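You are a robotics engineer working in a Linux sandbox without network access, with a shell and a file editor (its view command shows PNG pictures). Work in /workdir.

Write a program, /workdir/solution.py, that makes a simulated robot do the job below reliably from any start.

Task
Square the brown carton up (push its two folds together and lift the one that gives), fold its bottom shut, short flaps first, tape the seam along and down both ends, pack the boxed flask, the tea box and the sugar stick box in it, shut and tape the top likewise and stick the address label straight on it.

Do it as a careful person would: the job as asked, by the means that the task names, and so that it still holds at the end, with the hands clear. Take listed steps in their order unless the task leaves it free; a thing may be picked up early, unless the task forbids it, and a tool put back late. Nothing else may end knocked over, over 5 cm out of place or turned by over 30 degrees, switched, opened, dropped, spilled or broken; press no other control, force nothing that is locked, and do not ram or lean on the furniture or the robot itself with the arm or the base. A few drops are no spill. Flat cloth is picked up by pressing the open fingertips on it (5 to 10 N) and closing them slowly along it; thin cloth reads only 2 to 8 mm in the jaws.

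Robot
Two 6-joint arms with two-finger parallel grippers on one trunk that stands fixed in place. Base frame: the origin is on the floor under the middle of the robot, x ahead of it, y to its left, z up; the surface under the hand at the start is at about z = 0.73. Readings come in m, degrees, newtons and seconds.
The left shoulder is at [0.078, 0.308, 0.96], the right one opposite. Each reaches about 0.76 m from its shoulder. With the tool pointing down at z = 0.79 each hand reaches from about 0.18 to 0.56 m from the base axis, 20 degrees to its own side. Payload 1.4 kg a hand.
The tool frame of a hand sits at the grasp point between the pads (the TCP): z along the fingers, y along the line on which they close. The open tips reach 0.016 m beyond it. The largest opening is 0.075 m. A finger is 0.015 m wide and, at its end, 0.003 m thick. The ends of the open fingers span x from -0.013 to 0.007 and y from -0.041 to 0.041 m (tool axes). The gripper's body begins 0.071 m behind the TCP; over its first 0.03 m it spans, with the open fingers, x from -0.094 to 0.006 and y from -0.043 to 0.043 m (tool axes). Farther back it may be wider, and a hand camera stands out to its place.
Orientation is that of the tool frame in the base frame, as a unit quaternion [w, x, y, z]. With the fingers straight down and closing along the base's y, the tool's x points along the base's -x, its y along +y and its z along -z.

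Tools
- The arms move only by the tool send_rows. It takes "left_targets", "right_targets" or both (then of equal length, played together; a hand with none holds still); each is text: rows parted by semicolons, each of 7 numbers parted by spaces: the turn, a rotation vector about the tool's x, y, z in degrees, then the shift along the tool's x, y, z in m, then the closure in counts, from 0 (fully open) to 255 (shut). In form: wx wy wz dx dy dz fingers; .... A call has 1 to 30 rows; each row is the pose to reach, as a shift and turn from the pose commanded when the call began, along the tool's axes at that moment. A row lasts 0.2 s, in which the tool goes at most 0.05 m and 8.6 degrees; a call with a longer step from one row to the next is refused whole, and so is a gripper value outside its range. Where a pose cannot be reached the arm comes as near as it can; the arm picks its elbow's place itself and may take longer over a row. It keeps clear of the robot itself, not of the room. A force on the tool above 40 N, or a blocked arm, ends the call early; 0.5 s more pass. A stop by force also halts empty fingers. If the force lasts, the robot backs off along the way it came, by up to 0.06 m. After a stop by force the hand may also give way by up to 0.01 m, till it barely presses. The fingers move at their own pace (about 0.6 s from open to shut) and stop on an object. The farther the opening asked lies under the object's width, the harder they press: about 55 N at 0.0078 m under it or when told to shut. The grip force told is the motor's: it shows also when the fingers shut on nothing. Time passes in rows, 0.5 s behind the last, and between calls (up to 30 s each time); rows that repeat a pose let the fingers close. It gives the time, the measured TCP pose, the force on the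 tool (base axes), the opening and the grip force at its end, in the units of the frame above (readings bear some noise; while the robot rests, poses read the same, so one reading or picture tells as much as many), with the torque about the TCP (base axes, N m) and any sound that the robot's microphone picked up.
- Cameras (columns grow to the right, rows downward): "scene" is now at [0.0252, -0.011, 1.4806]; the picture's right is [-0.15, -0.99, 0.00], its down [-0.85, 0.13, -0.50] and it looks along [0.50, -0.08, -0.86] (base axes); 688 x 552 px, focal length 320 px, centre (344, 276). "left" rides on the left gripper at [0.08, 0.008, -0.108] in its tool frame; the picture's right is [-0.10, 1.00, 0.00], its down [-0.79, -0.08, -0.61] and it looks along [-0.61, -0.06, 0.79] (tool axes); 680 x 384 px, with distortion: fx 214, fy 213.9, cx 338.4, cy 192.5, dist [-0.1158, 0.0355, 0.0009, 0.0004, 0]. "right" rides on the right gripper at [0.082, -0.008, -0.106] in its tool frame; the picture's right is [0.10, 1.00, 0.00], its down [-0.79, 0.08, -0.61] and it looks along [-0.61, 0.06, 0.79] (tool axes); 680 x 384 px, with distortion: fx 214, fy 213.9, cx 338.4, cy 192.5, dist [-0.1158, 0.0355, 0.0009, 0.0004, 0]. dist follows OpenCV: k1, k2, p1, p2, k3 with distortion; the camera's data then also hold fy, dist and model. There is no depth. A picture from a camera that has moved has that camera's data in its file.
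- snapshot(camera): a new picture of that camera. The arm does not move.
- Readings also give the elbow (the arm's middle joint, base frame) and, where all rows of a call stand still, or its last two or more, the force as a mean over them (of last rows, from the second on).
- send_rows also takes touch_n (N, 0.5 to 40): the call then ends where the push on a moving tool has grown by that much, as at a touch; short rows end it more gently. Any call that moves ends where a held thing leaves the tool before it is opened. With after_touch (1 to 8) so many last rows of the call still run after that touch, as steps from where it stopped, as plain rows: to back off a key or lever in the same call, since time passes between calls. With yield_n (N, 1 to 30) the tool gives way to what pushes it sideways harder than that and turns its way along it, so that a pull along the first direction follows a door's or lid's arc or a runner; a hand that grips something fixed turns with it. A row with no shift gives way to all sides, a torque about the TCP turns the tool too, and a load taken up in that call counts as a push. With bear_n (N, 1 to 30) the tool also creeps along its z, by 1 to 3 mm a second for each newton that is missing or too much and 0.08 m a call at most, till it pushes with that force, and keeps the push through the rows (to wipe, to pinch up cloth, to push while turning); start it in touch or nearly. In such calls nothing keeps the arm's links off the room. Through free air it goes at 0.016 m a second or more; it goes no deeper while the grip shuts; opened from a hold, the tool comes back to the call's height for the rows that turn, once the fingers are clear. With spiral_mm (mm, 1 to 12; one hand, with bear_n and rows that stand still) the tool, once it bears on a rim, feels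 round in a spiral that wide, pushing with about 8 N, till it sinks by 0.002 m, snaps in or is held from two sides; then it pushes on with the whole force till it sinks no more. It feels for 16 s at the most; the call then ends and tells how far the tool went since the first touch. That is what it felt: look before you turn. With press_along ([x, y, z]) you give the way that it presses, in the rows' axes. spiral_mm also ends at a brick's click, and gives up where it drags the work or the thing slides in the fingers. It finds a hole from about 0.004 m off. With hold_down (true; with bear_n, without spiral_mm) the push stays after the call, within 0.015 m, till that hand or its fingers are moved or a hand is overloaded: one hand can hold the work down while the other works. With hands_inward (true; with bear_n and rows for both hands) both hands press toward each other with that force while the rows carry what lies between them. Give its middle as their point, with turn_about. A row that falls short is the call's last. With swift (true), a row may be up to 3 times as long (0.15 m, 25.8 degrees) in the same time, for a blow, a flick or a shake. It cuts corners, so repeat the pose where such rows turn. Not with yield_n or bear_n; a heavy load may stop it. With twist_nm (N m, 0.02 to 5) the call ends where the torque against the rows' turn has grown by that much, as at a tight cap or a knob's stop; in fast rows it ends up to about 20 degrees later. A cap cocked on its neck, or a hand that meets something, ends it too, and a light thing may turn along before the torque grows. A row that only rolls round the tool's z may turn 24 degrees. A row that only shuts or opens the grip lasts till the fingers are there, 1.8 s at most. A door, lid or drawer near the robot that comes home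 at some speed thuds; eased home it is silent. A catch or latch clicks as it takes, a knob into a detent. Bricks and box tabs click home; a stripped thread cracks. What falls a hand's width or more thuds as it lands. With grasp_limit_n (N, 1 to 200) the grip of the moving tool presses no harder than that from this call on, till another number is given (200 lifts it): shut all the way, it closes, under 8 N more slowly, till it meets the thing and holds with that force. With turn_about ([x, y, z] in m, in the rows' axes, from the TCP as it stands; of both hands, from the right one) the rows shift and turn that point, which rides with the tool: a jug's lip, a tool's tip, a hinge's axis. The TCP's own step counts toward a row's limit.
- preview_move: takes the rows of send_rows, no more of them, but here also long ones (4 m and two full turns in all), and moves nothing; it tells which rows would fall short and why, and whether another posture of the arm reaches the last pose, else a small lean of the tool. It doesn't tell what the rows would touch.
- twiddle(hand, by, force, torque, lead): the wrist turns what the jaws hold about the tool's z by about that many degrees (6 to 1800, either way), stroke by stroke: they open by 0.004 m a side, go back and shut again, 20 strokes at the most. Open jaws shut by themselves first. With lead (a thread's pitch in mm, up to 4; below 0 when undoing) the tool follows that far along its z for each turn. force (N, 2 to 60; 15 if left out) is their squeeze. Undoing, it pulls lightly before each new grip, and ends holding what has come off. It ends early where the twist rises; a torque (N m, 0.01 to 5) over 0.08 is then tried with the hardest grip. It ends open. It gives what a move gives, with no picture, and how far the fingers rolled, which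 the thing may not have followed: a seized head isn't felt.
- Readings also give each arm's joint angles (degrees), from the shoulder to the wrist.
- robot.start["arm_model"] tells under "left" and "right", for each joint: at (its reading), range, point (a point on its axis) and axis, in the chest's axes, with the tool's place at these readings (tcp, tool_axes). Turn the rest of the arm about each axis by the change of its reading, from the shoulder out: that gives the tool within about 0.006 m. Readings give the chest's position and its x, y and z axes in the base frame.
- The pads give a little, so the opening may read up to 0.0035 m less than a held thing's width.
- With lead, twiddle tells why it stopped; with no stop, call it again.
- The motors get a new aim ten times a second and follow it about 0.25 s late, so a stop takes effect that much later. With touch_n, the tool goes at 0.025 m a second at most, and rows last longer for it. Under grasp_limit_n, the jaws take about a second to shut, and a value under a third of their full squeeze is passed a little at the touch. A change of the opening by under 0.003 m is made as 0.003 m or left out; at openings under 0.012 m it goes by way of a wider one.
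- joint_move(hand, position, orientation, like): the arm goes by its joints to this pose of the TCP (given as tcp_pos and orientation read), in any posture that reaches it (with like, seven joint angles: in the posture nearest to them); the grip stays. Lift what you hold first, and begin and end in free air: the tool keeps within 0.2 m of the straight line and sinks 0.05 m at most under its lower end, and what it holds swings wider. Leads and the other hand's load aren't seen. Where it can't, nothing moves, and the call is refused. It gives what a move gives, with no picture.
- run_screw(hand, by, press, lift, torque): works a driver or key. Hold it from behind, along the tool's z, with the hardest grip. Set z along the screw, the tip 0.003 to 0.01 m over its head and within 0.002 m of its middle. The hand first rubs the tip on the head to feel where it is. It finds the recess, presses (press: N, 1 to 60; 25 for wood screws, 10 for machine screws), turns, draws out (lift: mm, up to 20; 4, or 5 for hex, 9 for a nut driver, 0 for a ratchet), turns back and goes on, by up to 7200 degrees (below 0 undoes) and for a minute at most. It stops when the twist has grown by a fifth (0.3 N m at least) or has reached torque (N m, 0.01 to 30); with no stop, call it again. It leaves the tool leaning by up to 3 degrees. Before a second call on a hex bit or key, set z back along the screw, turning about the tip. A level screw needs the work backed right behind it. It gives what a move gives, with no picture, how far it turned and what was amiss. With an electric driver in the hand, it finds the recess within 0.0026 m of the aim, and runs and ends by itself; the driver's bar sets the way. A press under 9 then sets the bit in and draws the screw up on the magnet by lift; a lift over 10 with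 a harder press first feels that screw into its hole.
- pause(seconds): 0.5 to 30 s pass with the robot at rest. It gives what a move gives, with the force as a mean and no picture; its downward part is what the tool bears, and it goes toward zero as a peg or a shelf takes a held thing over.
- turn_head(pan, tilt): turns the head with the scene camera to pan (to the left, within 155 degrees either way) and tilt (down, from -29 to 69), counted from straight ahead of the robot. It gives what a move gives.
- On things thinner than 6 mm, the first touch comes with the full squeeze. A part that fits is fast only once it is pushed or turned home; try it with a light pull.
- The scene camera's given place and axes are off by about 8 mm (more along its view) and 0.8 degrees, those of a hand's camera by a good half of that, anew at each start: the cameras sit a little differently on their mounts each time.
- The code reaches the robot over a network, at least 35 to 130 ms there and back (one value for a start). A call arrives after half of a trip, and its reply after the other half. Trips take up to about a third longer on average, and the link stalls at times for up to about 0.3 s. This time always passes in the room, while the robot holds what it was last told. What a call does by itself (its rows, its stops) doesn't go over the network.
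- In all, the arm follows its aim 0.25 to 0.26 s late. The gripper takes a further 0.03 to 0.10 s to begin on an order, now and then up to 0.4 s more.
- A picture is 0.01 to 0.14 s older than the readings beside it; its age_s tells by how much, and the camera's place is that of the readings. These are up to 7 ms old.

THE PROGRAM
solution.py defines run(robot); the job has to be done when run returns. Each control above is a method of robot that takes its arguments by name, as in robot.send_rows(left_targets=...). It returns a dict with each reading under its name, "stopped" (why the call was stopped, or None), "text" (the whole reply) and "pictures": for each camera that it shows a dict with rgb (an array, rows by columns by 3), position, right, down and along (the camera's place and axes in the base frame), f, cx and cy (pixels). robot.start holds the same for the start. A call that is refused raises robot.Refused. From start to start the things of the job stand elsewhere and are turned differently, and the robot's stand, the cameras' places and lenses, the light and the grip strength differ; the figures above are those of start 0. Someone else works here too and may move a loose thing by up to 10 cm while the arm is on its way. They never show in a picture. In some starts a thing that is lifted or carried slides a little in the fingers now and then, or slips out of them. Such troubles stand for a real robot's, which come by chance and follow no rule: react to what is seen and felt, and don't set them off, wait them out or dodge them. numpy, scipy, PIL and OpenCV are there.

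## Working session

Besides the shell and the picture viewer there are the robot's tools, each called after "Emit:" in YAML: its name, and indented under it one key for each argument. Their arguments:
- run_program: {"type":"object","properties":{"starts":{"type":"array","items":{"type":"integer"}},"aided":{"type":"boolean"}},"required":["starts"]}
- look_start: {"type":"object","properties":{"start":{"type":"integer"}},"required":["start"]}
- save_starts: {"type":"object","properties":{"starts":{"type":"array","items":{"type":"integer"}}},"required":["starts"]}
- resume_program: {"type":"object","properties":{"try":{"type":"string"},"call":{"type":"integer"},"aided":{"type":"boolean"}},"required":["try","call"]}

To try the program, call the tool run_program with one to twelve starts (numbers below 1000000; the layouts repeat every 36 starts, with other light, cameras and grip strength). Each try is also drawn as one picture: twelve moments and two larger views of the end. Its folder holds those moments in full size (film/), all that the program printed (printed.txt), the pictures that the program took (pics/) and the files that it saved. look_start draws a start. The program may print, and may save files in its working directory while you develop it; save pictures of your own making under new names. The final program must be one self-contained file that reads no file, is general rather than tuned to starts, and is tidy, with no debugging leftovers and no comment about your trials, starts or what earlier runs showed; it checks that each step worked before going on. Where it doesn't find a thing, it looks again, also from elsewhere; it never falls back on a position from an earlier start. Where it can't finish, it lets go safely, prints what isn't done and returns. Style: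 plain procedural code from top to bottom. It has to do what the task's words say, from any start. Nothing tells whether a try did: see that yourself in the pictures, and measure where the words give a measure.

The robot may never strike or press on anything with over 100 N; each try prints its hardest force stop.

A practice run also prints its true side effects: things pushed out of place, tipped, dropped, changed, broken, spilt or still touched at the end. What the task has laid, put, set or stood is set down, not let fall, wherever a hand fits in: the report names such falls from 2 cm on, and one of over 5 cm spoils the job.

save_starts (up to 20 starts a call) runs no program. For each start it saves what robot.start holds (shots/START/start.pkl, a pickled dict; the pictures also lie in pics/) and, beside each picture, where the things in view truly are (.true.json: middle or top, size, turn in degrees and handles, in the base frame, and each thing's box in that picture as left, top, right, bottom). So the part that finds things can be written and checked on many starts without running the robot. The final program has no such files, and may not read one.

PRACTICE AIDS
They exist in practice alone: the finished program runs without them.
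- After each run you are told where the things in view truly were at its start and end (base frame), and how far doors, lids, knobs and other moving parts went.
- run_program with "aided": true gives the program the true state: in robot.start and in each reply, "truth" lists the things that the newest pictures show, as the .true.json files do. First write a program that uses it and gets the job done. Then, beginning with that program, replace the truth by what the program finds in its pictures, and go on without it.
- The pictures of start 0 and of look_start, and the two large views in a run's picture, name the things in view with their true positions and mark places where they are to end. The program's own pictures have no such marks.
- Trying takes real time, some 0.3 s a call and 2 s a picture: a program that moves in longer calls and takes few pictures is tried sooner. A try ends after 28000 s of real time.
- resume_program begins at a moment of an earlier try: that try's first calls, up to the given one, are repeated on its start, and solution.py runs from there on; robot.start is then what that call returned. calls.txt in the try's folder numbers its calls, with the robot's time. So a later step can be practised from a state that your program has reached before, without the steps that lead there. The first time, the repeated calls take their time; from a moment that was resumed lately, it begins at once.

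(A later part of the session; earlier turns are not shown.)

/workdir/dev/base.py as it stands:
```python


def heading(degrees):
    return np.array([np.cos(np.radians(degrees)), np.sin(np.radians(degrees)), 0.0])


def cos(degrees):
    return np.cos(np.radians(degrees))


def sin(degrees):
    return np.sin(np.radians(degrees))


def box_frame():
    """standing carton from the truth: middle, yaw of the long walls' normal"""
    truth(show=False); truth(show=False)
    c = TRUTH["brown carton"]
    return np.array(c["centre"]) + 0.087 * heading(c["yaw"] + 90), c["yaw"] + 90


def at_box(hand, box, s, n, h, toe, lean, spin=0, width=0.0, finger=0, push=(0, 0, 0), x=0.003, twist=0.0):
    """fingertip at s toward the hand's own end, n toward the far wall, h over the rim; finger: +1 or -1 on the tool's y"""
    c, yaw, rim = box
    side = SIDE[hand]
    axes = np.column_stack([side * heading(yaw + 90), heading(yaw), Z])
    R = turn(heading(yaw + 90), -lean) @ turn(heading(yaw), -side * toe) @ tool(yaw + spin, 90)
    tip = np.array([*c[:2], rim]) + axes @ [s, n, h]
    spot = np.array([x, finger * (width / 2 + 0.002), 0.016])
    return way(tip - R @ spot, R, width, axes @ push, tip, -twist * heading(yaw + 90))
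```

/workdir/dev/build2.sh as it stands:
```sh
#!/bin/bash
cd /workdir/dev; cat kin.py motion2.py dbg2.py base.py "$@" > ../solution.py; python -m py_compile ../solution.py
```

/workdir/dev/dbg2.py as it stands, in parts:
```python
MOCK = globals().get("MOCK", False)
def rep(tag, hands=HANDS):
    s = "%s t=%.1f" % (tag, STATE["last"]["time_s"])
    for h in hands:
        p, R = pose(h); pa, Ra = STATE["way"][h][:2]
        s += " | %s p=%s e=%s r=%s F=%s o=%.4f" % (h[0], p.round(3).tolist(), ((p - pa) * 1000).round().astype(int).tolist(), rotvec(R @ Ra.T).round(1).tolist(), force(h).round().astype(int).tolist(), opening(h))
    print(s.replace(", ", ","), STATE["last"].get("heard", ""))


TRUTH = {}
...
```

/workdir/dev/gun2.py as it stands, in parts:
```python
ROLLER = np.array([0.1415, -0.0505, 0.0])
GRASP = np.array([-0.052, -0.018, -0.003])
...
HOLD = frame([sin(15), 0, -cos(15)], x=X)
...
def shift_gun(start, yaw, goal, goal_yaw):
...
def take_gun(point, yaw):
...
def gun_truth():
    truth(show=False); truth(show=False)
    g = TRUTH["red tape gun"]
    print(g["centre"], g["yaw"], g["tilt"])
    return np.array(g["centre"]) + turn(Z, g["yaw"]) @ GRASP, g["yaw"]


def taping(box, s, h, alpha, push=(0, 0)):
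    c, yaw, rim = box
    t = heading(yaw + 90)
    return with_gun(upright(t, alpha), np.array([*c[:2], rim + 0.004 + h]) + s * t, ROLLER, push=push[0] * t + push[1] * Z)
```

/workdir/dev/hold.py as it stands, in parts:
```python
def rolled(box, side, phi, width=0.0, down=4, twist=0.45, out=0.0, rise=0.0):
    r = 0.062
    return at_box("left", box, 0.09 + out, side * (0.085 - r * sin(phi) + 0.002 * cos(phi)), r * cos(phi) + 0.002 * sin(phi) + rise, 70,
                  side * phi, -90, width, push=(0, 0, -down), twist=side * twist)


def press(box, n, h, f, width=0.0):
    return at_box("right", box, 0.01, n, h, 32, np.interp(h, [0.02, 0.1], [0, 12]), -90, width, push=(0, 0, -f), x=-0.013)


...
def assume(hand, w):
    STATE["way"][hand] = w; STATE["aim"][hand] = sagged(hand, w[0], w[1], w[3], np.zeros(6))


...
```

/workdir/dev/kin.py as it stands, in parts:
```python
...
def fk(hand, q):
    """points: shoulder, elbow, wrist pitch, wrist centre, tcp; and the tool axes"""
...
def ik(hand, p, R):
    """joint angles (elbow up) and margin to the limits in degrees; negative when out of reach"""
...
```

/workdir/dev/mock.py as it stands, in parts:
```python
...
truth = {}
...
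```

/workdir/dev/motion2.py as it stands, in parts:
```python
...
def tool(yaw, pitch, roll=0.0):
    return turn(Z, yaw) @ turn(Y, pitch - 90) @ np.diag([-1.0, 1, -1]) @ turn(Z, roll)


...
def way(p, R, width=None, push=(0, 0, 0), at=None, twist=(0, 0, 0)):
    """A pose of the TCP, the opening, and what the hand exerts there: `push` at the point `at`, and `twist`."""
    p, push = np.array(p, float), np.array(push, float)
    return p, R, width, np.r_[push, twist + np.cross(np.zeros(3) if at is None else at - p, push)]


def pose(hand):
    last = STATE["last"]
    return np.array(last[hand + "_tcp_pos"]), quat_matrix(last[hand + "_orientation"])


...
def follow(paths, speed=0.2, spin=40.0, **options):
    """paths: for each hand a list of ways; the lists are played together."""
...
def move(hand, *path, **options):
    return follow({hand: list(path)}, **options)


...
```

View /workdir/v/out.png

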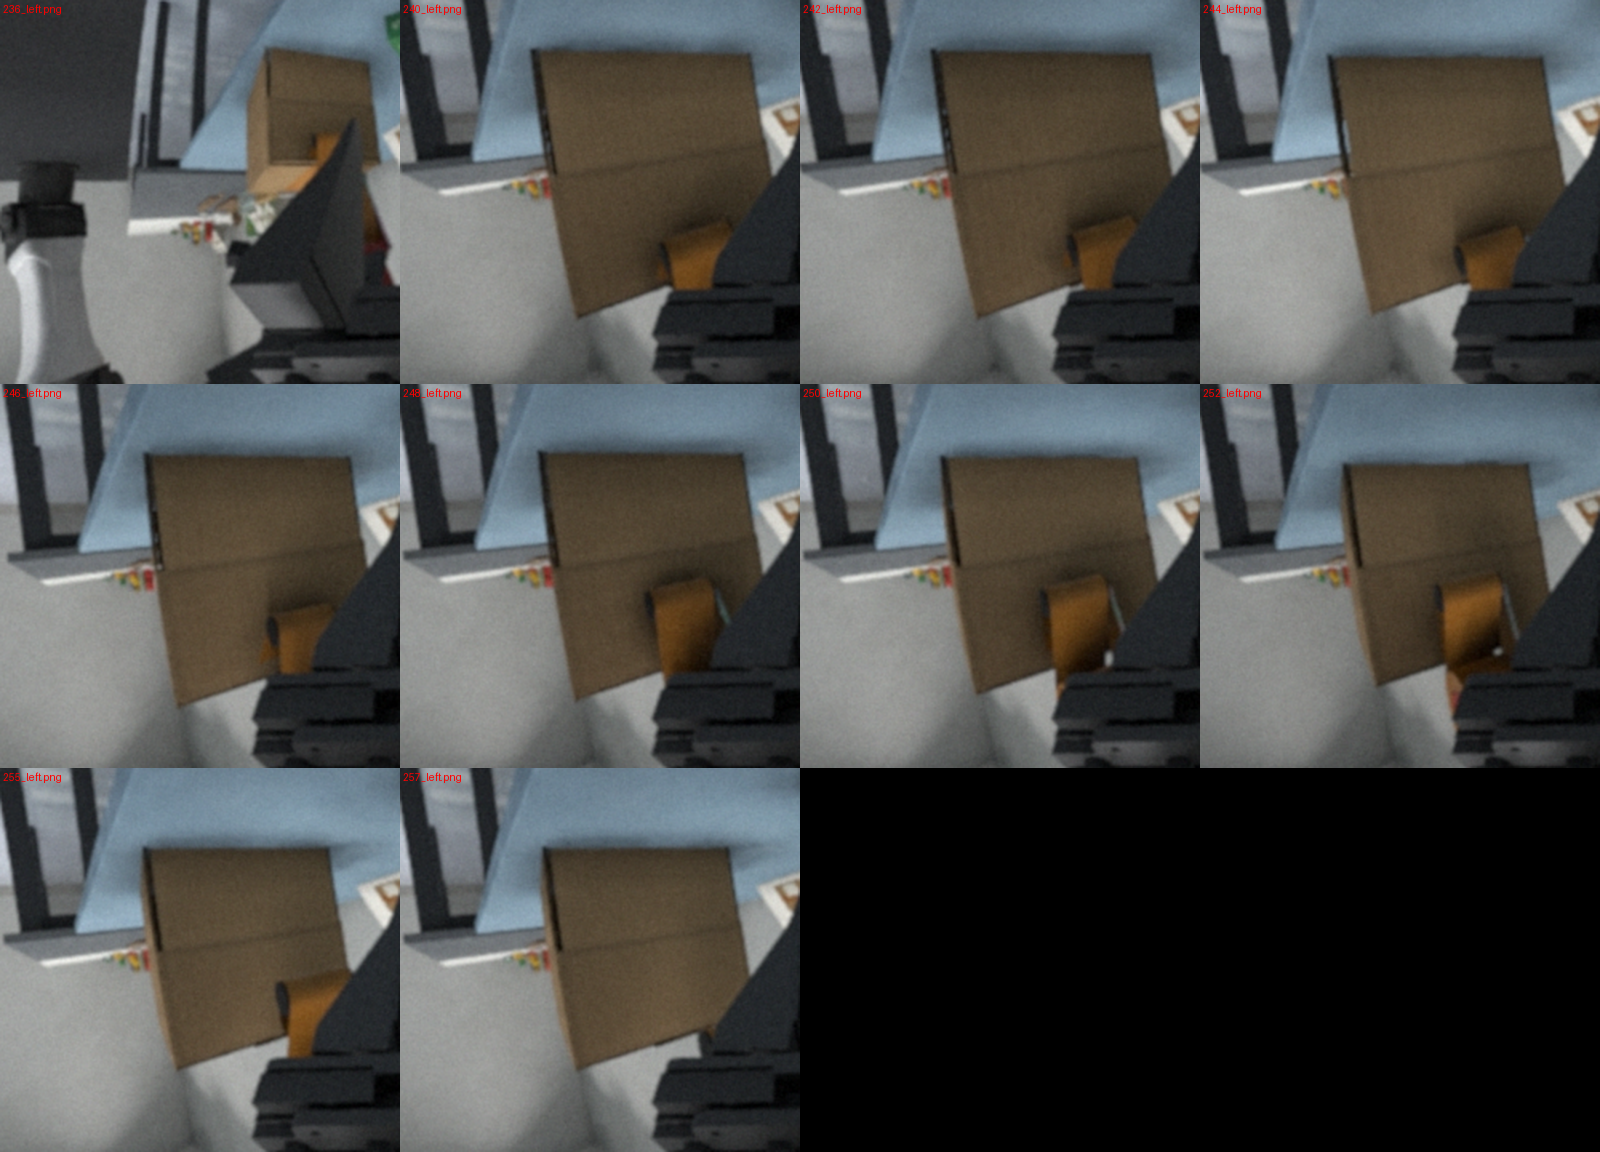

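```bash
cd /workdir/dev
cat > coll.py <<'E'
exec(open('/workdir/dev/kin.py').read()); exec(open('/workdir/dev/motion2.py').read()); exec(open('/workdir/dev/base.py').read()); exec(open('/workdir/dev/gun2.py').read())
HAND = np.array([[0,0,0.008,0.012],[-0.012,0,-0.015,0.02],[-0.02,0,-0.04,0.028],[-0.055,0,-0.045,0.025],[-0.015,0.025,-0.08,0.025],[-0.015,-0.025,-0.08,0.025],[-0.072,0.025,-0.08,0.025],[-0.072,-0.025,-0.08,0.025],
  [-0.044,0,-0.12,0.038],[-0.044,0,-0.165,0.04],[0.08,0,-0.108,0.022],[0.035,0,-0.11,0.015]])
GUN = np.array([[0.1415,-0.0505,0.015,0.016],[0.1415,-0.0505,-0.015,0.016],[0.11,-0.03,0,0.032],[0.033,0.0075,0,0.06],[-0.04,-0.018,0,0.018],[-0.08,-0.018,0,0.018],[-0.11,-0.018,0,0.018],[-0.14,-0.018,0,0.018]])
def balls(hand, p, R):
    q, m = ik(hand, p, R)
    pts = fk(hand, q)[0]
    out = [np.c_[p + HAND[:, :3] @ R.T, HAND[:, 3]]]
    for a, b, n in ((0, 1, 6), (1, 2, 7), (2, 3, 3)):
        out.append(np.c_[np.linspace(pts[a], pts[b], n), np.full(n, 0.04)])
    return np.vstack(out), m
def gun_balls(w):
    G = w[1] @ HOLD.T; o = w[0] - G @ GRASP
    return np.c_[o + GUN[:, :3] @ G.T, GUN[:, 3]]
def gap(A, B):
    return (np.linalg.norm(A[:, None, :3] - B[None, :, :3], axis=2) - A[:, None, 3] - B[None, :, 3]).min()
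E
cat > t.py <<'E'
exec(open('coll.py').read())
import itertools
for rim in (0.917, 0.835):
  for c in ([0.43,-0.12],[0.45,-0.05],[0.45,-0.2],[0.40,-0.1],[0.5,-0.12]):
    for yaw in (10,25,35,45,55,70):
        box=(np.array(c+[0]),yaw,rim)
        path=[taping(box,*a) for a in ((0.0,0.012,20),(0.06,0.012,35),(0.12,0.012,45),(0.1355,-0.02,48),(0.1355,-0.06,48))]
        first=[taping(box,*a) for a in ((-0.1355,-0.06,0),(-0.1355,0,0),(-0.1355,-0.06,-10))]
        mr=min(ik('right',w[0],w[1])[1] for w in path); mf=[round(ik('right',w[0],w[1])[1]) for w in first]
        B=np.vstack([np.vstack([balls('right',w[0],w[1])[0],gun_balls(w)]) for w in path[2:]])
        best=(-1,)
        for s,n in ((-0.05,0.06),(0,0.06),(0.05,0.06),(0.09,0.065)):
            tip=np.array(c+[rim+0.004])+s*heading(yaw+90)+n*heading(yaw)
            for az in range(-170,-20,15):
                for pitch in (25,35,45,55,65):
                    for roll in (0,90,-90):
                        R=tool(az,pitch,roll); p=tip-0.016*R[:,2]
                        if ik('left',p,R)[1]<6: continue
                        g=gap(balls('left',p,R)[0],B)
                        if g>best[0]: best=(round(g,3),s,az,pitch,roll)
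        print(rim,c,yaw,'right margin',round(mr),mf,'left',best)
E
python t.py | sed 's/np.float64//g'
```

```text
0.917 [0.43, -0.12] 10 right margin 19 [41, 54, 42] left ((-0.042), 0.09, -95, 25, 0)
0.917 [0.43, -0.12] 25 right margin 27 [52, 58, 49] left ((-0.01), 0.09, -95, 25, -90)
0.917 [0.43, -0.12] 35 right margin 33 [48, 48, 40] left ((0.029), 0.09, -110, 25, -90)
0.917 [0.43, -0.12] 45 right margin 40 [39, 39, 33] left ((0.051), -0.05, -95, 25, -90)
0.917 [0.43, -0.12] 55 right margin 27 [31, 31, 26] left ((0.081), -0.05, -95, 25, 0)
0.917 [0.43, -0.12] 70 right margin 13 [21, 21, 10] left ((0.115), -0.05, -95, 25, 0)
0.917 [0.45, -0.05] 10 right margin -8 [46, 58, 44] left ((-0.044), -0.05, -35, 65, -90)
0.917 [0.45, -0.05] 25 right margin 28 [56, 68, 58] left ((-0.028), 0.09, -95, 25, 0)
0.917 [0.45, -0.05] 35 right margin 34 [59, 59, 50] left ((0.003), 0.09, -95, 25, -90)
0.917 [0.45, -0.05] 45 right margin 42 [49, 49, 42] left ((0.028), 0.09, -95, 25, -90)
0.917 [0.45, -0.05] 55 right margin 41 [40, 40, 34] left ((0.066), -0.05, -95, 25, -90)
0.917 [0.45, -0.05] 70 right margin 23 [28, 14, 5] left ((0.112), -0.05, -95, 25, 0)
0.917 [0.45, -0.2] 10 right margin 25 [48, 60, 51] left ((-0.038), 0.09, -95, 25, -90)
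0.917 [0.45, -0.2] 25 right margin 33 [46, 46, 38] left ((0.006), 0.09, -110, 25, 0)
0.917 [0.45, -0.2] 35 right margin 37 [37, 37, 31] left ((0.02), 0, -95, 25, 0)
0.917 [0.45, -0.2] 45 right margin 24 [30, 30, 25] left ((0.05), 0, -95, 25, 0)
0.917 [0.45, -0.2] 55 right margin 15 [23, 23, 19] left ((0.071), -0.05, -80, 25, 0)
0.917 [0.45, -0.2] 70 right margin 9 [6, -26, -45] left ((0.115), -0.05, -95, 25, 0)
0.917 [0.4, -0.1] 10 right margin 16 [37, 50, 36] left ((-0.038), 0.09, -95, 25, -90)
0.917 [0.4, -0.1] 25 right margin 23 [46, 58, 49] left ((-0.008), 0.09, -110, 25, 0)
0.917 [0.4, -0.1] 35 right margin 29 [51, 51, 42] left ((0.023), 0.09, -110, 25, -90)
0.917 [0.4, -0.1] 45 right margin 35 [42, 42, 35] left ((0.058), 0, -110, 25, -90)
0.917 [0.4, -0.1] 55 right margin 31 [34, 34, 28] left ((0.084), -0.05, -95, 25, 0)
0.917 [0.4, -0.1] 70 right margin 15 [23, 23, 20] left ((0.131), -0.05, -110, 25, 0)
0.917 [0.5, -0.12] 10 right margin 26 [54, 66, 56] left ((-0.044), 0.09, -80, 35, 0)
0.917 [0.5, -0.12] 25 right margin 36 [59, 59, 51] left ((-0.016), 0.09, -95, 25, -90)
0.917 [0.5, -0.12] 35 right margin 43 [49, 49, 42] left ((0.009), 0.09, -95, 25, -90)
0.917 [0.5, -0.12] 45 right margin 43 [40, 40, 34] left ((0.03), 0, -95, 25, 0)
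0.917 [0.5, -0.12] 55 right margin 29 [32, 23, 17] left ((0.06), 0, -95, 25, 0)
0.917 [0.5, -0.12] 70 right margin 15 [-8, -36, -53] left ((0.1), -0.05, -80, 25, 0)
0.835 [0.43, -0.12] 10 right margin 19 [27, 37, 29] left ((-0.028), 0.05, -50, 65, 90)
0.835 [0.43, -0.12] 25 right margin 27 [39, 48, 45] left ((0.002), 0.09, -110, 25, 0)
0.835 [0.43, -0.12] 35 right margin 33 [48, 48, 40] left ((0.029), 0.09, -110, 25, -90)
0.835 [0.43, -0.12] 45 right margin 32 [39, 39, 33] left ((0.051), -0.05, -95, 25, -90)
0.835 [0.43, -0.12] 55 right margin 17 [31, 31, 26] left ((0.089), -0.05, -95, 25, 0)
0.835 [0.43, -0.12] 70 right margin -2 [21, 21, 18] left ((0.115), -0.05, -95, 25, 0)
0.835 [0.45, -0.05] 10 right margin 16 [32, 42, 32] left ((-0.026), 0.05, -65, 55, -90)
0.835 [0.45, -0.05] 25 right margin 28 [43, 52, 47] left ((-0.007), 0, -35, 55, 90)
0.835 [0.45, -0.05] 35 right margin 34 [53, 59, 50] left ((0.011), 0.09, -110, 25, 0)
0.835 [0.45, -0.05] 45 right margin 41 [49, 49, 42] left ((0.03), 0.09, -110, 25, -90)
0.835 [0.45, -0.05] 55 right margin 32 [40, 40, 34] left ((0.061), -0.05, -95, 25, -90)
0.835 [0.45, -0.05] 70 right margin 13 [28, 28, 24] left ((0.115), -0.05, -95, 25, 0)
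0.835 [0.45, -0.2] 10 right margin 25 [35, 44, 39] left ((-0.037), 0.09, -95, 25, -90)
0.835 [0.45, -0.2] 25 right margin 33 [46, 46, 38] left ((0.006), 0.09, -110, 25, 0)
0.835 [0.45, -0.2] 35 right margin 28 [37, 37, 31] left ((0.024), 0.05, -110, 25, 0)
0.835 [0.45, -0.2] 45 right margin 14 [30, 30, 25] left ((0.05), 0, -95, 25, 0)
0.835 [0.45, -0.2] 55 right margin 1 [23, 23, 19] left ((0.073), -0.05, -80, 25, 0)
0.835 [0.45, -0.2] 70 right margin -9 [16, 16, -15] left ((0.115), -0.05, -95, 25, 0)
0.835 [0.4, -0.1] 10 right margin 16 [22, 32, 22] left ((-0.018), 0.09, -80, 65, 0)
0.835 [0.4, -0.1] 25 right margin 23 [32, 42, 37] left ((0.006), 0.09, -110, 25, 0)
0.835 [0.4, -0.1] 35 right margin 29 [41, 50, 42] left ((0.03), 0.09, -110, 25, -90)
0.835 [0.4, -0.1] 45 right margin 33 [42, 42, 35] left ((0.054), 0, -110, 25, -90)
0.835 [0.4, -0.1] 55 right margin 22 [34, 34, 28] left ((0.098), -0.05, -110, 25, 0)
0.835 [0.4, -0.1] 70 right margin 2 [23, 23, 20] left ((0.131), -0.05, -110, 25, 0)
0.835 [0.5, -0.12] 10 right margin 26 [42, 51, 44] left ((-0.042), 0.09, -35, 65, -90)
0.835 [0.5, -0.12] 25 right margin 36 [56, 59, 51] left ((-0.015), 0.09, -95, 25, -90)
0.835 [0.5, -0.12] 35 right margin 41 [49, 49, 42] left ((0.009), 0.09, -95, 25, -90)
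0.835 [0.5, -0.12] 45 right margin 32 [40, 40, 34] left ((0.035), 0, -95, 25, 0)
0.835 [0.5, -0.12] 55 right margin 21 [32, 32, 27] left ((0.06), 0, -95, 25, 0)
0.835 [0.5, -0.12] 70 right margin 2 [22, 2, -26] left ((0.1), -0.05, -80, 25, 0)
```

```bash
cd /workdir/dev
cat > t.py <<'E'
exec(open('coll.py').read())
for rim in (0.917, 0.835):
  for c in ([0.44,-0.11],):
    for yaw in (45,50,55,60):
        box=(np.array(c+[0]),yaw,rim)
        path=[taping(box,*a) for a in ((0.0,0.012,20),(0.06,0.012,35),(0.11,0.012,45),(0.1355,-0.02,48),(0.1355,-0.06,48),(0.1355,-0.06,20))]
        B=np.vstack([np.vstack([balls('right',w[0],w[1])[0],gun_balls(w)]) for w in path[2:]])
        for n in (0.0,0.03,0.06):
          out=[]
          for pitch in (35,45,55,65):
            best=(-1,)
            for s in (-0.08,-0.05,-0.02,0.02):
              tip=np.array(c+[rim+0.004])+s*heading(yaw+90)+n*heading(yaw)
              for az in range(-150,-20,10):
                    for roll in (0,90,-90):
                        R=tool(az,pitch,roll); p=tip-0.016*R[:,2]
                        if ik('left',p,R)[1]<6: continue
                        g=gap(balls('left',p,R)[0],B)
                        if g>best[0]: best=(round(float(g),3),pitch,s,az,roll)
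            out.append(best)
          print(rim,yaw,n,out)
E
python t.py; tail -5 ../runs/050_start22/calls.txt
```

```text
0.917 45 0.0 [(0.002, 35, -0.02, -100, 0), (-0.007, 45, -0.08, -70, -90), (-0.006, 55, -0.05, -70, -90), (-0.017, 65, -0.02, -60, -90)]
0.917 45 0.03 [(0.013, 35, -0.02, -100, 0), (0.007, 45, -0.08, -70, -90), (-0.002, 55, -0.05, -60, -90), (-0.001, 65, -0.02, -60, -90)]
0.917 45 0.06 [(0.03, 35, 0.02, -110, 0), (0.019, 45, 0.02, -100, 0), (0.007, 55, -0.05, -50, -90), (0.004, 65, -0.02, -50, -90)]
0.917 50 0.0 [(0.014, 35, -0.05, -90, 0), (0.012, 45, -0.02, -100, 0), (0.009, 55, -0.05, -60, -90), (0.007, 65, -0.02, -60, -90)]
0.917 50 0.03 [(0.032, 35, -0.05, -90, 0), (0.019, 45, -0.05, -80, 0), (0.018, 55, -0.05, -50, -90), (0.012, 65, -0.02, -50, -90)]
0.917 50 0.06 [(0.05, 35, -0.02, -100, 0), (0.036, 45, -0.02, -90, 0), (0.025, 55, -0.08, -50, -90), (0.02, 65, -0.05, -30, -90)]
0.917 55 0.0 [(0.027, 35, -0.05, -90, 0), (0.017, 45, -0.02, -100, 0), (0.015, 55, -0.05, -50, -90), (0.009, 65, -0.02, -60, -90)]
0.917 55 0.03 [(0.045, 35, -0.05, -90, 0), (0.032, 45, -0.05, -80, 0), (0.025, 55, -0.08, -50, -90), (0.017, 65, -0.05, -30, -90)]
0.917 55 0.06 [(0.064, 35, -0.05, -90, 0), (0.051, 45, -0.05, -80, 0), (0.037, 55, -0.08, -40, -90), (0.035, 65, -0.05, -30, -90)]
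0.917 60 0.0 [(0.037, 35, -0.05, -90, 0), (0.027, 45, -0.05, -80, 0), (0.021, 55, -0.08, -50, -90), (0.01, 65, -0.05, -30, -90)]
0.917 60 0.03 [(0.051, 35, -0.05, -90, 0), (0.042, 45, -0.05, -80, 0), (0.034, 55, -0.08, -40, -90), (0.035, 65, -0.05, -40, -90)]
0.917 60 0.06 [(0.071, 35, -0.08, -80, 0), (0.058, 45, -0.05, -80, 0), (0.044, 55, -0.08, -30, -90), (0.045, 65, -0.05, -30, -90)]
0.835 45 0.0 [(0.009, 35, -0.02, -110, 0), (0.003, 45, -0.08, -70, -90), (0.001, 55, -0.05, -70, -90), (-0.005, 65, -0.02, -50, -90)]
0.835 45 0.03 [(0.022, 35, -0.02, -100, 0), (0.012, 45, -0.02, -90, 0), (0.01, 55, -0.05, -60, -90), (0.008, 65, -0.02, -60, -90)]
0.835 45 0.06 [(0.035, 35, -0.02, -100, 0), (0.026, 45, -0.02, -90, 0), (0.018, 55, -0.05, -50, -90), (0.017, 65, -0.02, -40, -90)]
0.835 50 0.0 [(0.031, 35, -0.05, -100, 0), (0.018, 45, -0.05, -90, 0), (0.016, 55, -0.05, -60, -90), (0.011, 65, -0.05, -60, -90)]
0.835 50 0.03 [(0.042, 35, -0.05, -100, 0), (0.03, 45, -0.05, -90, 0), (0.03, 55, -0.08, -60, -90), (0.022, 65, -0.05, -50, -90)]
0.835 50 0.06 [(0.057, 35, -0.05, -90, 0), (0.047, 45, -0.02, -100, 0), (0.039, 55, -0.08, -50, -90), (0.034, 65, -0.05, -40, -90)]
0.835 55 0.0 [(0.042, 35, -0.05, -100, 0), (0.035, 45, -0.05, -90, 0), (0.03, 55, -0.08, -60, -90), (0.029, 65, -0.05, -50, -90)]
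0.835 55 0.03 [(0.058, 35, -0.05, -100, 0), (0.047, 45, -0.05, -90, 0), (0.037, 55, -0.08, -50, -90), (0.034, 65, -0.05, -40, -90)]
0.835 55 0.06 [(0.077, 35, -0.05, -100, 0), (0.063, 45, -0.05, -90, 0), (0.052, 55, -0.05, -70, 0), (0.043, 65, -0.08, -30, -90)]
0.835 60 0.0 [(0.049, 35, -0.08, -90, 0), (0.04, 45, -0.05, -90, 0), (0.038, 55, -0.08, -50, -90), (0.035, 65, -0.05, -50, -90)]
0.835 60 0.03 [(0.069, 35, -0.08, -90, 0), (0.056, 45, -0.08, -80, 0), (0.048, 55, -0.05, -80, 0), (0.042, 65, -0.08, -30, -90)]
0.835 60 0.06 [(0.088, 35, -0.08, -90, 0), (0.074, 45, -0.08, -80, 0), (0.061, 55, -0.05, -80, 0), (0.06, 65, -0.08, -30, -90)]
130 177.3 s send_rows
131 177.4 s snapshot
132 180.6 s send_rows
133 180.8 s snapshot
134 180.9 s snapshot
```

```bash
cd /workdir/dev; cat > ex25.py <<'E'


def main(robot):
    c, yaw = box_frame(); print(c, yaw)
    box = (c, yaw, 0.917)
    assume("left", rolled(box, -1, 77)); assume("right", press(box, 0.022, 0.006, 8))
    move("right", press(box, 0.022, 0.03, 2), at_box("right", box, 0.1, 0, 0.13, 20, 25, -90, 0.075), speed=0.08)
    robot.turn_head(pan=-25, tilt=55)
    TRUTH.setdefault("red tape gun", {'centre': [0.531, -0.549, 0.759], 'yaw': 14.0, 'tilt': 0})
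    p, a = gun_truth()
    shift_gun(p, a, [0.40, -0.55], 65)
    goal = np.array([0.44, -0.10, 0])
    move("left", *[rolled((c + (goal - c) * f, yaw + (55 - yaw) * f, 0.917), -1, 77, down=2) for f in np.linspace(0.1, 1, 10)], speed=0.06, spin=20); rep("steered", ["left"])
    p, a = gun_truth()
    if MOCK: p, a = [0.40, -0.55], 65
    take_gun(p, a)
    robot.turn_head(pan=-10, tilt=58)
    c, yaw = box_frame(); print(c, yaw)
    if MOCK: c, yaw = goal, 55
    box = (c, yaw, 0.917)
    move("right", taping(box, -0.24, 0.0, 0), taping(box, -0.17, -0.06, 0), speed=0.15); rep("before", ["right"])
    gun_truth(); truth("right"); truth("left")
E
./build2.sh hold.py gun2.py ex25.py; python mock.py ../runs/050_start22
```

```text
dry run ok
```

Emit:
resume_program:
  try: "050_start22"
  call: 131
  aided: true

```text
start 22: the program ran to its end; ended at 207 s after 26 calls; force stops 0; side effects: wp carton front bottom is still touched; wp carton back bottom is still touched; picture: runs/059_start22/film.png
truly, at the start (base frame, m): brown carton middle [0.445, -0.163, 0.732], turned -85.0 degrees; boxed flask middle [0.38, 0.192, 0.757], turned -95.0 degrees; brown carton inside top [0.401, -0.167, 0.818], turned -85.0 degrees; tea box middle [0.498, 0.166, 0.751], turned -114.0 degrees; sugar stick box middle [0.627, 0.003, 0.747], turned 144.0 degrees; address label middle [0.614, 0.207, 0.805], turned -104.0 degrees; brown carton left bottom flap middle [0.353, -0.136, 0.739], turned to 0.0 degrees (shut 90.0, open 0.0); brown carton front bottom flap middle [0.352, -0.171, 0.732], turned to 0.0 degrees (shut 90.0, open 0.0); brown carton left wall middle [0.442, -0.128, 0.739], turned to 2.0 degrees (shut 90.0, open 0.0); brown carton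 back bottom flap middle [0.366, -0.34, 0.742], turned to 0.0 degrees (shut 90.0, open 0.0); brown carton left top flap middle [0.532, -0.12, 0.739], turned to 0.0 degrees (shut 90.0, open 0.0); brown carton back wall middle [0.459, -0.332, 0.742], turned to 178.0 degrees (shut 90.0, open 0.0); brown carton front top flap middle [0.539, -0.155, 0.732], turned to 0.0 degrees (shut 90.0, open 0.0); brown carton back top flap middle [0.553, -0.324, 0.742], turned to 0.0 degrees (shut 90.0, open 0.0)
truly, at the end (base frame, m): brown carton middle [0.393, -0.173, 0.871], turned -35.0 degrees; boxed flask middle [0.392, 0.387, 0.757], turned 174.0 degrees; brown carton inside top [0.441, -0.1, 0.915], turned -35.0 degrees; tea box middle [0.491, 0.168, 0.751], turned -120.0 degrees; sugar stick box middle [0.491, 0.302, 0.747], turned 177.0 degrees; address label middle [0.608, 0.232, 0.805], turned -118.0 degrees; brown carton left bottom flap middle [0.376, -0.056, 0.915], turned to 89.3 degrees (shut 90.0, open 0.0); brown carton left wall middle [0.342, -0.032, 0.867], turned to 89.8 degrees (shut 90.0, open 0.0); brown carton front bottom flap middle [0.415, -0.137, 0.934], turned to 72.7 degrees (shut 90.0, open 0.0); brown carton back bottom flap middle [0.466, -0.064, 0.927], turned to 82.2 degrees (shut 90.0, open 0.0); red tape gun middle [0.459, -0.534, 0.759], turned 51.0 degrees; brown carton left top flap middle [0.344, -0.034, 0.777], turned to 0.0 degrees (shut 90.0, open 0.0); brown carton front top flap middle [0.396, -0.174, 0.777], turned to 1.3 degrees (shut 90.0, open 0.0); label feeder middle [0.631, 0.22, 0.767], turned -118.0 degrees
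truly, parts that move: brown carton left bottom flap turns from 90 (shut) to 0 (open) degrees: 0 at the start, 0 to 90 on the way, 89.3 at the end; brown carton front bottom flap turns from 90 (shut) to 0 (open) degrees: 0 at the start, 0 to 75 on the way, 72.7 at the end; brown carton left wall turns from 90 (shut) to 0 (open) degrees: 2 at the start, 2 to 90.2 on the way, 89.8 at the end; brown carton back bottom flap turns from 90 (shut) to 0 (open) degrees: 0 at the start, 0 to 90.2 on the way, 82.2 at the end; brown carton left top flap turns from 90 (shut) to 0 (open) degrees: 0 at the start, 0 to 0 on the way, 0 at the end; brown carton back wall turns from 90 (shut) to 0 (open) degrees: 178 at the start, 89.8 to 178 on the way, 90.2 at the end; brown carton front top flap turns from 90 (shut) to 0 (open) degrees: 0 at the start, 0 to 2.4 on the way, 1.3 at the end; brown carton back top flap turns from 90 (shut) to 0 (open) degrees: 0 at the start, 0 to 0 on the way, 0 at the end
[ 0.4249 -0.1164  0.866 ] 9.0
[0.531, -0.549, 0.759] 14.0 0
grip t=186.7 | r p=[0.486,-0.582,0.758] e=[1,-2,2] r=[-0.3,-0.5,-0.2] F=[-1,1,2] o=0.0218 
steered t=196.6 | l p=[0.347,-0.056,0.94] e=[2,-2,6] r=[-1.5,0.9,1.3] F=[2,2,3] o=0.0025 
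[0.408, -0.491, 0.759] 66.0 0
grip t=201.3 | r p=[0.405,-0.546,0.76] e=[1,-1,4] r=[0.2,-0.5,-0.2] F=[-1,-1,1] o=0.0218 
[ 0.4419 -0.1007  0.869 ] 55.0
STOP stopped in row 4 (right hand): the held thing left the tool; the commanded pose is now the measured one
before t=206.6 | r p=[0.449,-0.492,0.914] e=[0,0,0] r=[0.0,0.0,0.0] F=[0,0,1] o=0.0000 
[0.459, -0.534, 0.759] 51.0 0
   T: kb=82 fb=72 ft=1 lb=89 lw=89 ([0.393, -0.173, 0.871], -35.0, 90)
   T: kb=82 fb=72 ft=1 lb=89 lw=89 ([0.393, -0.173, 0.871], -35.0, 90)
```

```bash
cd /workdir/dev; tail -12 ../runs/059_start22/calls.txt; grep -n "STOP\|grip" ../runs/054_start22/printed.txt; cat > ex26.py <<'E'


def main(robot):
    c, yaw = box_frame(); print(c, yaw)
    box = (c, yaw, 0.917)
    assume("left", rolled(box, -1, 77, down=3))
    move("left", rolled(box, -1, 77, down=4))
    robot.turn_head(pan=-25, tilt=55)
    p, a = gun_truth()
    shift_gun(p, a, [0.40, -0.55], 65)
    p, a = gun_truth()
    if MOCK: p, a = [0.40, -0.55], 65
    take_gun(p, a)
    robot.turn_head(pan=-10, tilt=58)
    c, yaw = box_frame(); print(c, yaw)
    box = (c, yaw, 0.917)
    move("right", taping(box, -0.24, 0.0, 0), taping(box, -0.17, -0.06, 0), speed=0.15); rep("before", ["right"])
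    gun_truth(); truth("right"); truth("left")
E
./build2.sh hold.py gun2.py ex26.py; python mock.py ../runs/059_start22
```

```text
146 198.7 s joint_move
147 200.3 s send_rows
148 201.3 s send_rows
149 203.3 s send_rows
150 204.6 s turn_head
151 204.7 s snapshot
152 204.8 s snapshot
153 206.6 s send_rows
154 206.7 s snapshot
155 206.8 s snapshot
156 206.9 s snapshot
157 207.1 s snapshot
12:grip t=201.4 | r p=[0.486,-0.581,0.76] e=[1,-2,4] r=[-0.3,-0.3,-0.3] F=[4,-4,-1] o=0.0218
14:grip t=211.7 | r p=[0.404,-0.547,0.758] e=[2,0,2] r=[-0.1,-0.5,-0.2] F=[0,-1,2] o=0.0218
15:STOP stopped in row 23 (right hand): the held thing left the tool; the commanded pose is now the measured one
dry run ok
```

Emit:
resume_program:
  try: "059_start22"
  call: 153
  aided: true

```text
start 22: the program crashed; ended at 213 s after 7 calls; force stops 0; side effects: wp carton front bottom is still touched; wp gun is still touched; wp carton back bottom is still touched; picture: runs/060_start22/film.png
truly, at the start (base frame, m): brown carton middle [0.445, -0.163, 0.732], turned -85.0 degrees; boxed flask middle [0.38, 0.192, 0.757], turned -95.0 degrees; brown carton inside top [0.401, -0.167, 0.818], turned -85.0 degrees; tea box middle [0.498, 0.166, 0.751], turned -114.0 degrees; sugar stick box middle [0.627, 0.003, 0.747], turned 144.0 degrees; address label middle [0.614, 0.207, 0.805], turned -104.0 degrees; brown carton left bottom flap middle [0.353, -0.136, 0.739], turned to 0.0 degrees (shut 90.0, open 0.0); brown carton front bottom flap middle [0.352, -0.171, 0.732], turned to 0.0 degrees (shut 90.0, open 0.0); brown carton left wall middle [0.442, -0.128, 0.739], turned to 2.0 degrees (shut 90.0, open 0.0); brown carton back bottom flap middle [0.366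, -0.34, 0.742], turned to 0.0 degrees (shut 90.0, open 0.0); brown carton left top flap middle [0.532, -0.12, 0.739], turned to 0.0 degrees (shut 90.0, open 0.0); brown carton back wall middle [0.459, -0.332, 0.742], turned to 178.0 degrees (shut 90.0, open 0.0); brown carton front top flap middle [0.539, -0.155, 0.732], turned to 0.0 degrees (shut 90.0, open 0.0); brown carton back top flap middle [0.553, -0.324, 0.742], turned to 0.0 degrees (shut 90.0, open 0.0)
truly, at the end (base frame, m): brown carton middle [0.4, -0.169, 0.869], turned -33.0 degrees; boxed flask middle [0.392, 0.387, 0.757], turned 174.0 degrees; brown carton inside top [0.446, -0.095, 0.914], turned -33.0 degrees; tea box middle [0.491, 0.168, 0.751], turned -120.0 degrees; sugar stick box middle [0.491, 0.302, 0.747], turned 177.0 degrees; address label middle [0.608, 0.232, 0.805], turned -118.0 degrees; brown carton left bottom flap middle [0.381, -0.053, 0.915], turned to 89.2 degrees (shut 90.0, open 0.0); red tape gun middle [0.626, -0.227, 0.994], turned 173.0 degrees; brown carton left wall middle [0.346, -0.03, 0.866], turned to 89.3 degrees (shut 90.0, open 0.0); brown carton front bottom flap middle [0.422, -0.133, 0.932], turned to 73.4 degrees (shut 90.0, open 0.0); brown carton back bottom flap middle [0.472, -0.059, 0.925], turned to 82.5 degrees (shut 90.0, open 0.0); brown carton left top flap middle [0.347, -0.031, 0.776], turned to 0.0 degrees (shut 90.0, open 0.0); brown carton back wall middle [0.496, -0.024, 0.869], turned to 90.7 degrees (shut 90.0, open 0.0); brown carton right bottom flap middle [0.514, -0.138, 0.918], turned to 89.4 degrees (shut 90.0, open 0.0); brown carton right wall middle [0.551, -0.162, 0.872], turned to 89.3 degrees (shut 90.0, open 0.0); brown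 carton front top flap middle [0.402, -0.169, 0.775], turned to 1.0 degrees (shut 90.0, open 0.0)
truly, parts that move: brown carton left bottom flap turns from 90 (shut) to 0 (open) degrees: 0 at the start, 0 to 90 on the way, 89.2 at the end; brown carton front bottom flap turns from 90 (shut) to 0 (open) degrees: 0 at the start, 0 to 75 on the way, 73.4 at the end; brown carton left wall turns from 90 (shut) to 0 (open) degrees: 2 at the start, 2 to 90.2 on the way, 89.3 at the end; brown carton back bottom flap turns from 90 (shut) to 0 (open) degrees: 0 at the start, 0 to 90.2 on the way, 82.5 at the end; brown carton left top flap turns from 90 (shut) to 0 (open) degrees: 0 at the start, 0 to 0 on the way, 0 at the end; brown carton back wall turns from 90 (shut) to 0 (open) degrees: 178 at the start, 89.8 to 178 on the way, 90.7 at the end; brown carton front top flap turns from 90 (shut) to 0 (open) degrees: 0 at the start, 0 to 2.4 on the way, 1 at the end; brown carton back top flap turns from 90 (shut) to 0 (open) degrees: 0 at the start, 0 to 0 on the way, 0 at the end
[ 0.4474 -0.096   0.869 ] 57.0
[0.626, -0.227, 0.994] 173.0 89
Traceback (most recent call last):
  File "solution.py", line 260, in run
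    main(robot)
    ~~~~^^^^^^^
  File "solution.py", line 407, in main
    shift_gun(p, a, [0.40, -0.55], 65)
    ~~~~~~~~~^^^^^^^^^^^^^^^^^^^^^^^^^
  File "solution.py", line 371, in shift_gun
    jump("right", *at(start, yaw, 0.09))
    ~~~~^^^^^^^^^^^^^^^^^^^^^^^^^^^^^^^^
  File "solution.py", line 159, in jump
    STATE["last"] = STATE["robot"].joint_move(hand=hand, position=[float(v) for v in p], orientation=matrix_quat(R))
                    ~~~~~~~~~~~~~~~~~~~~~~~~~^^^^^^^^^^^^^^^^^^^^^^^^^^^^^^^^^^^^^^^^^^^^^^^^^^^^^^^^^^^^^^^^^^^^^^^
Refused: it found no way there; nothing moved
```

```bash
cd /workdir/dev
cat > ex27.py <<'E'


def steady(box, h, f=0.0, brace=0.0):
    c, yaw, rim = box
    R = tool(yaw - 135, 45)
    tip = np.array([*c[:2], rim + 0.004 + h]) - 0.05 * heading(yaw + 90) + 0.05 * heading(yaw)
    return way(tip - R @ [-0.013, 0, 0.016], R, 0.0, -f * Z + brace * heading(yaw + 90), tip)


def main(robot):
    c, yaw = box_frame(); print(c, yaw)
    box = (c, yaw, 0.917)
    T = lambda *a: taping(box, *a)
    def pinch(brace=0.0):
        p, R, width, wrench = rolled(box, -1, 77, down=4)
        return p, R, width, wrench - np.r_[brace * heading(yaw + 90), 0, 0, 0]
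    assume("left", pinch()); assume("right", T(-0.17, -0.06, 0))
    def show(tag, cam="right"):
        rep(tag, ["right"]); truth(cam)
        p, R = pose("right"); G = R @ HOLD.T; r = p + G @ (ROLLER - GRASP) - [*c[:2], 0.921]
        print("    roller s,n,h", np.round([r @ heading(yaw + 90), r @ heading(yaw), r[2]], 3))
    move("right", T(-0.17, -0.06, 0)); show("before")
    follow({"right": [T(-0.1355, -0.06, 0), T(-0.1355, -0.06, 0, (6, 0))], "left": [pinch(), pinch(5)]}, speed=0.04); show("wall")
    move("right", T(-0.1355, -0.008, 0, (6, 1)), speed=0.04); show("up")
    follow({"right": [T(-0.137, -0.006, 0), T(-0.137, 0.03, 0), T(-0.125, 0.042, 5), T(-0.11, 0.042, 10)], "left": [pinch()]}, speed=0.05); show("over")
    follow({"right": [T(-0.11, 0.03, 10), T(-0.11, 0.027, 10, (0, -9))], "left": [pinch(), rolled(box, -1, 77, 0, 1, 0.1)]}, speed=0.05); show("landed")
    move("left", rolled(box, -1, 77, 0.014, 0, 0, 0, 0.005), rolled(box, -1, 77, 0.014, 0, 0, 0, 0.005), rolled(box, -1, 77, 0.014, 0, 0, 0.07, 0.01), speed=0.08); show("left out", "scene")
    move("right", T(-0.11, 0.012, 10, (0, -15)), speed=0.05); show("flat")
    move("right", T(-0.05, 0.012, 15, (2, -15)), speed=0.04); show("along")
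    move("right", T(0.0, 0.012, 20, (2, -9)), speed=0.04); show("along", "scene")
E
./build2.sh hold.py gun2.py ex27.py; python mock.py ../runs/059_start22
```

```text
dry run ok
```

Emit:
resume_program:
  try: "059_start22"
  call: 153
  aided: true

```text
start 22: the program ran to its end; ended at 234 s after 20 calls; force stops 0; side effects: wp carton front bottom is still touched; wp gun is still touched; wp carton back bottom is still touched; picture: runs/061_start22/film.png
truly, at the start (base frame, m): brown carton middle [0.445, -0.163, 0.732], turned -85.0 degrees; boxed flask middle [0.38, 0.192, 0.757], turned -95.0 degrees; brown carton inside top [0.401, -0.167, 0.818], turned -85.0 degrees; tea box middle [0.498, 0.166, 0.751], turned -114.0 degrees; sugar stick box middle [0.627, 0.003, 0.747], turned 144.0 degrees; address label middle [0.614, 0.207, 0.805], turned -104.0 degrees; brown carton left bottom flap middle [0.353, -0.136, 0.739], turned to 0.0 degrees (shut 90.0, open 0.0); brown carton front bottom flap middle [0.352, -0.171, 0.732], turned to 0.0 degrees (shut 90.0, open 0.0); brown carton left wall middle [0.442, -0.128, 0.739], turned to 2.0 degrees (shut 90.0, open 0.0); brown carton back bottom flap middle [0.366, -0.34, 0.742], turned to 0.0 degrees (shut 90.0, open 0.0); brown carton left top flap middle [0.532, -0.12, 0.739], turned to 0.0 degrees (shut 90.0, open 0.0); brown carton back wall middle [0.459, -0.332, 0.742], turned to 178.0 degrees (shut 90.0, open 0.0); brown carton front top flap middle [0.539, -0.155, 0.732], turned to 0.0 degrees (shut 90.0, open 0.0); brown carton back top flap middle [0.553, -0.324, 0.742], turned to 0.0 degrees (shut 90.0, open 0.0)
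truly, at the end (base frame, m): brown carton middle [0.268, -0.098, 0.876], turned -63.0 degrees; boxed flask middle [0.392, 0.387, 0.757], turned 174.0 degrees; brown carton inside top [0.344, -0.056, 0.919], turned -63.0 degrees; tea box middle [0.491, 0.168, 0.751], turned -120.0 degrees; sugar stick box middle [0.491, 0.302, 0.747], turned 177.0 degrees; address label middle [0.608, 0.232, 0.805], turned -118.0 degrees; brown carton left bottom flap middle [0.308, 0.017, 0.918], turned to 88.5 degrees (shut 90.0, open 0.0); brown carton front bottom flap middle [0.299, -0.077, 0.95], turned to 57.1 degrees (shut 90.0, open 0.0); red tape gun middle [0.438, -0.174, 1.002], turned -90.0 degrees; brown carton back bottom flap middle [0.393, -0.023, 0.956], turned to 41.9 degrees (shut 90.0, open 0.0); brown carton left wall middle [0.288, 0.052, 0.867], turned to 91.6 degrees (shut 90.0, open 0.0); brown carton right bottom flap middle [0.378, -0.124, 0.927], turned to 88.9 degrees (shut 90.0, open 0.0); brown carton back wall middle [0.42, -0.014, 0.873], turned to 88.4 degrees (shut 90.0, open 0.0); brown carton right wall middle [0.399, -0.164, 0.882], turned to 91.6 degrees (shut 90.0, open 0.0); brown carton left top flap middle [0.29, 0.046, 0.778], turned to 0.0 degrees (shut 90.0, open 0.0); brown carton front top flap middle [0.27, -0.103, 0.782], turned to 1.2 degrees (shut 90.0, open 0.0)
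truly, parts that move: brown carton left bottom flap turns from 90 (shut) to 0 (open) degrees: 0 at the start, 0 to 89.2 on the way, 88.5 at the end; brown carton front bottom flap turns from 90 (shut) to 0 (open) degrees: 0 at the start, 0 to 73.4 on the way, 57.1 at the end; brown carton left wall turns from 90 (shut) to 0 (open) degrees: 2 at the start, 2 to 91.6 on the way, 91.6 at the end; brown carton back bottom flap turns from 90 (shut) to 0 (open) degrees: 0 at the start, 0 to 82.5 on the way, 41.9 at the end; brown carton left top flap turns from 90 (shut) to 0 (open) degrees: 0 at the start, 0 to 0 on the way, 0 at the end; brown carton back wall turns from 90 (shut) to 0 (open) degrees: 178 at the start, 88.4 to 178 on the way, 88.4 at the end; brown carton front top flap turns from 90 (shut) to 0 (open) degrees: 0 at the start, 0 to 1.6 on the way, 1.2 at the end; brown carton back top flap turns from 90 (shut) to 0 (open) degrees: 0 at the start, 0 to 0.3 on the way, 0.3 at the end
[ 0.4474 -0.096   0.869 ] 57.0
before t=211.6 | r p=[0.612,-0.215,1.045] e=[-7,-11,-10] r=[-0.0,1.4,-1.9] F=[3,-1,-4] o=0.0218 
   T: kb=82 fb=73 lb=89 lw=89 rb=89 ([0.4, -0.169, 0.869], -33.0, 90)
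    roller s,n,h [-0.166 -0.015 -0.069]
wall t=214.9 | r p=[0.58,-0.194,1.049] e=[-10,-9,-5] r=[0.3,1.5,-2.0] F=[6,-4,-4] o=0.0218 
   T: kb=82 fb=73 ft=1 lb=89 lw=89 rb=89 ([0.398, -0.169, 0.869], -33.0, 90)
    roller s,n,h [-0.127 -0.014 -0.064]
up t=217.2 | r p=[0.579,-0.193,1.102] e=[-11,-8,-5] r=[0.8,1.4,-1.7] F=[4,-2,-7] o=0.0218 rip
   T: kb=82 fb=73 ft=1 lb=89 lw=89 rb=89 ([0.397, -0.17, 0.869], -33.0, 90)
    roller s,n,h [-0.125 -0.011 -0.012]
over t=221.6 | r p=[0.534,-0.161,1.157] e=[-6,-9,-2] r=[0.1,0.4,-2.1] F=[6,-1,0] o=0.0218 
   T: kb=82 fb=73 ft=1 lb=89 lw=89 ([0.396, -0.17, 0.869], -34.0, 90)
    roller s,n,h [-0.108 -0.011  0.04 ]
landed t=224.3 | r p=[0.539,-0.172,1.121] e=[-1,-20,-23] r=[-2.6,1.9,-4.9] F=[2,-1,2] o=0.0218 
   T: kb=82 fb=73 ft=1 lb=89 lw=89 rb=89 ([0.39, -0.172, 0.868], -35.0, 90)
    roller s,n,h [-0.119 -0.028  0.004]
left out t=226.4 | r p=[0.525,-0.172,1.092] e=[-15,-19,-52] r=[-2.2,10.6,-5.4] F=[0,0,-3] o=0.0218 
   T: kb=53 fb=49 lb=88 lw=88 rb=88 ([0.317, -0.142, 0.867], -48.0, 89)
    roller s,n,h [-0.08  -0.049 -0.021]
flat t=228.5 | r p=[0.514,-0.177,1.028] e=[-26,-24,-102] r=[-4.6,19.0,-6.3] F=[2,-2,-2] o=0.0218 snap
   T: kb=52 fb=50 lb=87 lw=89 rb=87 ([0.311, -0.137, 0.866], -48.0, 90)
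    roller s,n,h [-0.054 -0.08  -0.078]
along t=231.8 | r p=[0.454,-0.153,1.021] e=[-21,-42,-108] r=[-8.1,19.7,-10.3] F=[1,-4,-6] o=0.0218 
   T: kb=48 fb=50 ft=1 lb=87 lw=89 rb=87 ([0.281, -0.104, 0.867], -58.0, 90)
    roller s,n,h [-0.009 -0.105 -0.085]
along t=234.3 | r p=[0.424,-0.136,1.043] e=[5,-62,-83] r=[-10.8,13.0,-15.8] F=[9,-10,-4] o=0.0218 
   T: kb=41 fb=57 ft=1 lb=88 lw=91 rb=88 ([0.268, -0.098, 0.876], -63.0, 91)
    roller s,n,h [-0.012 -0.109 -0.064]
```

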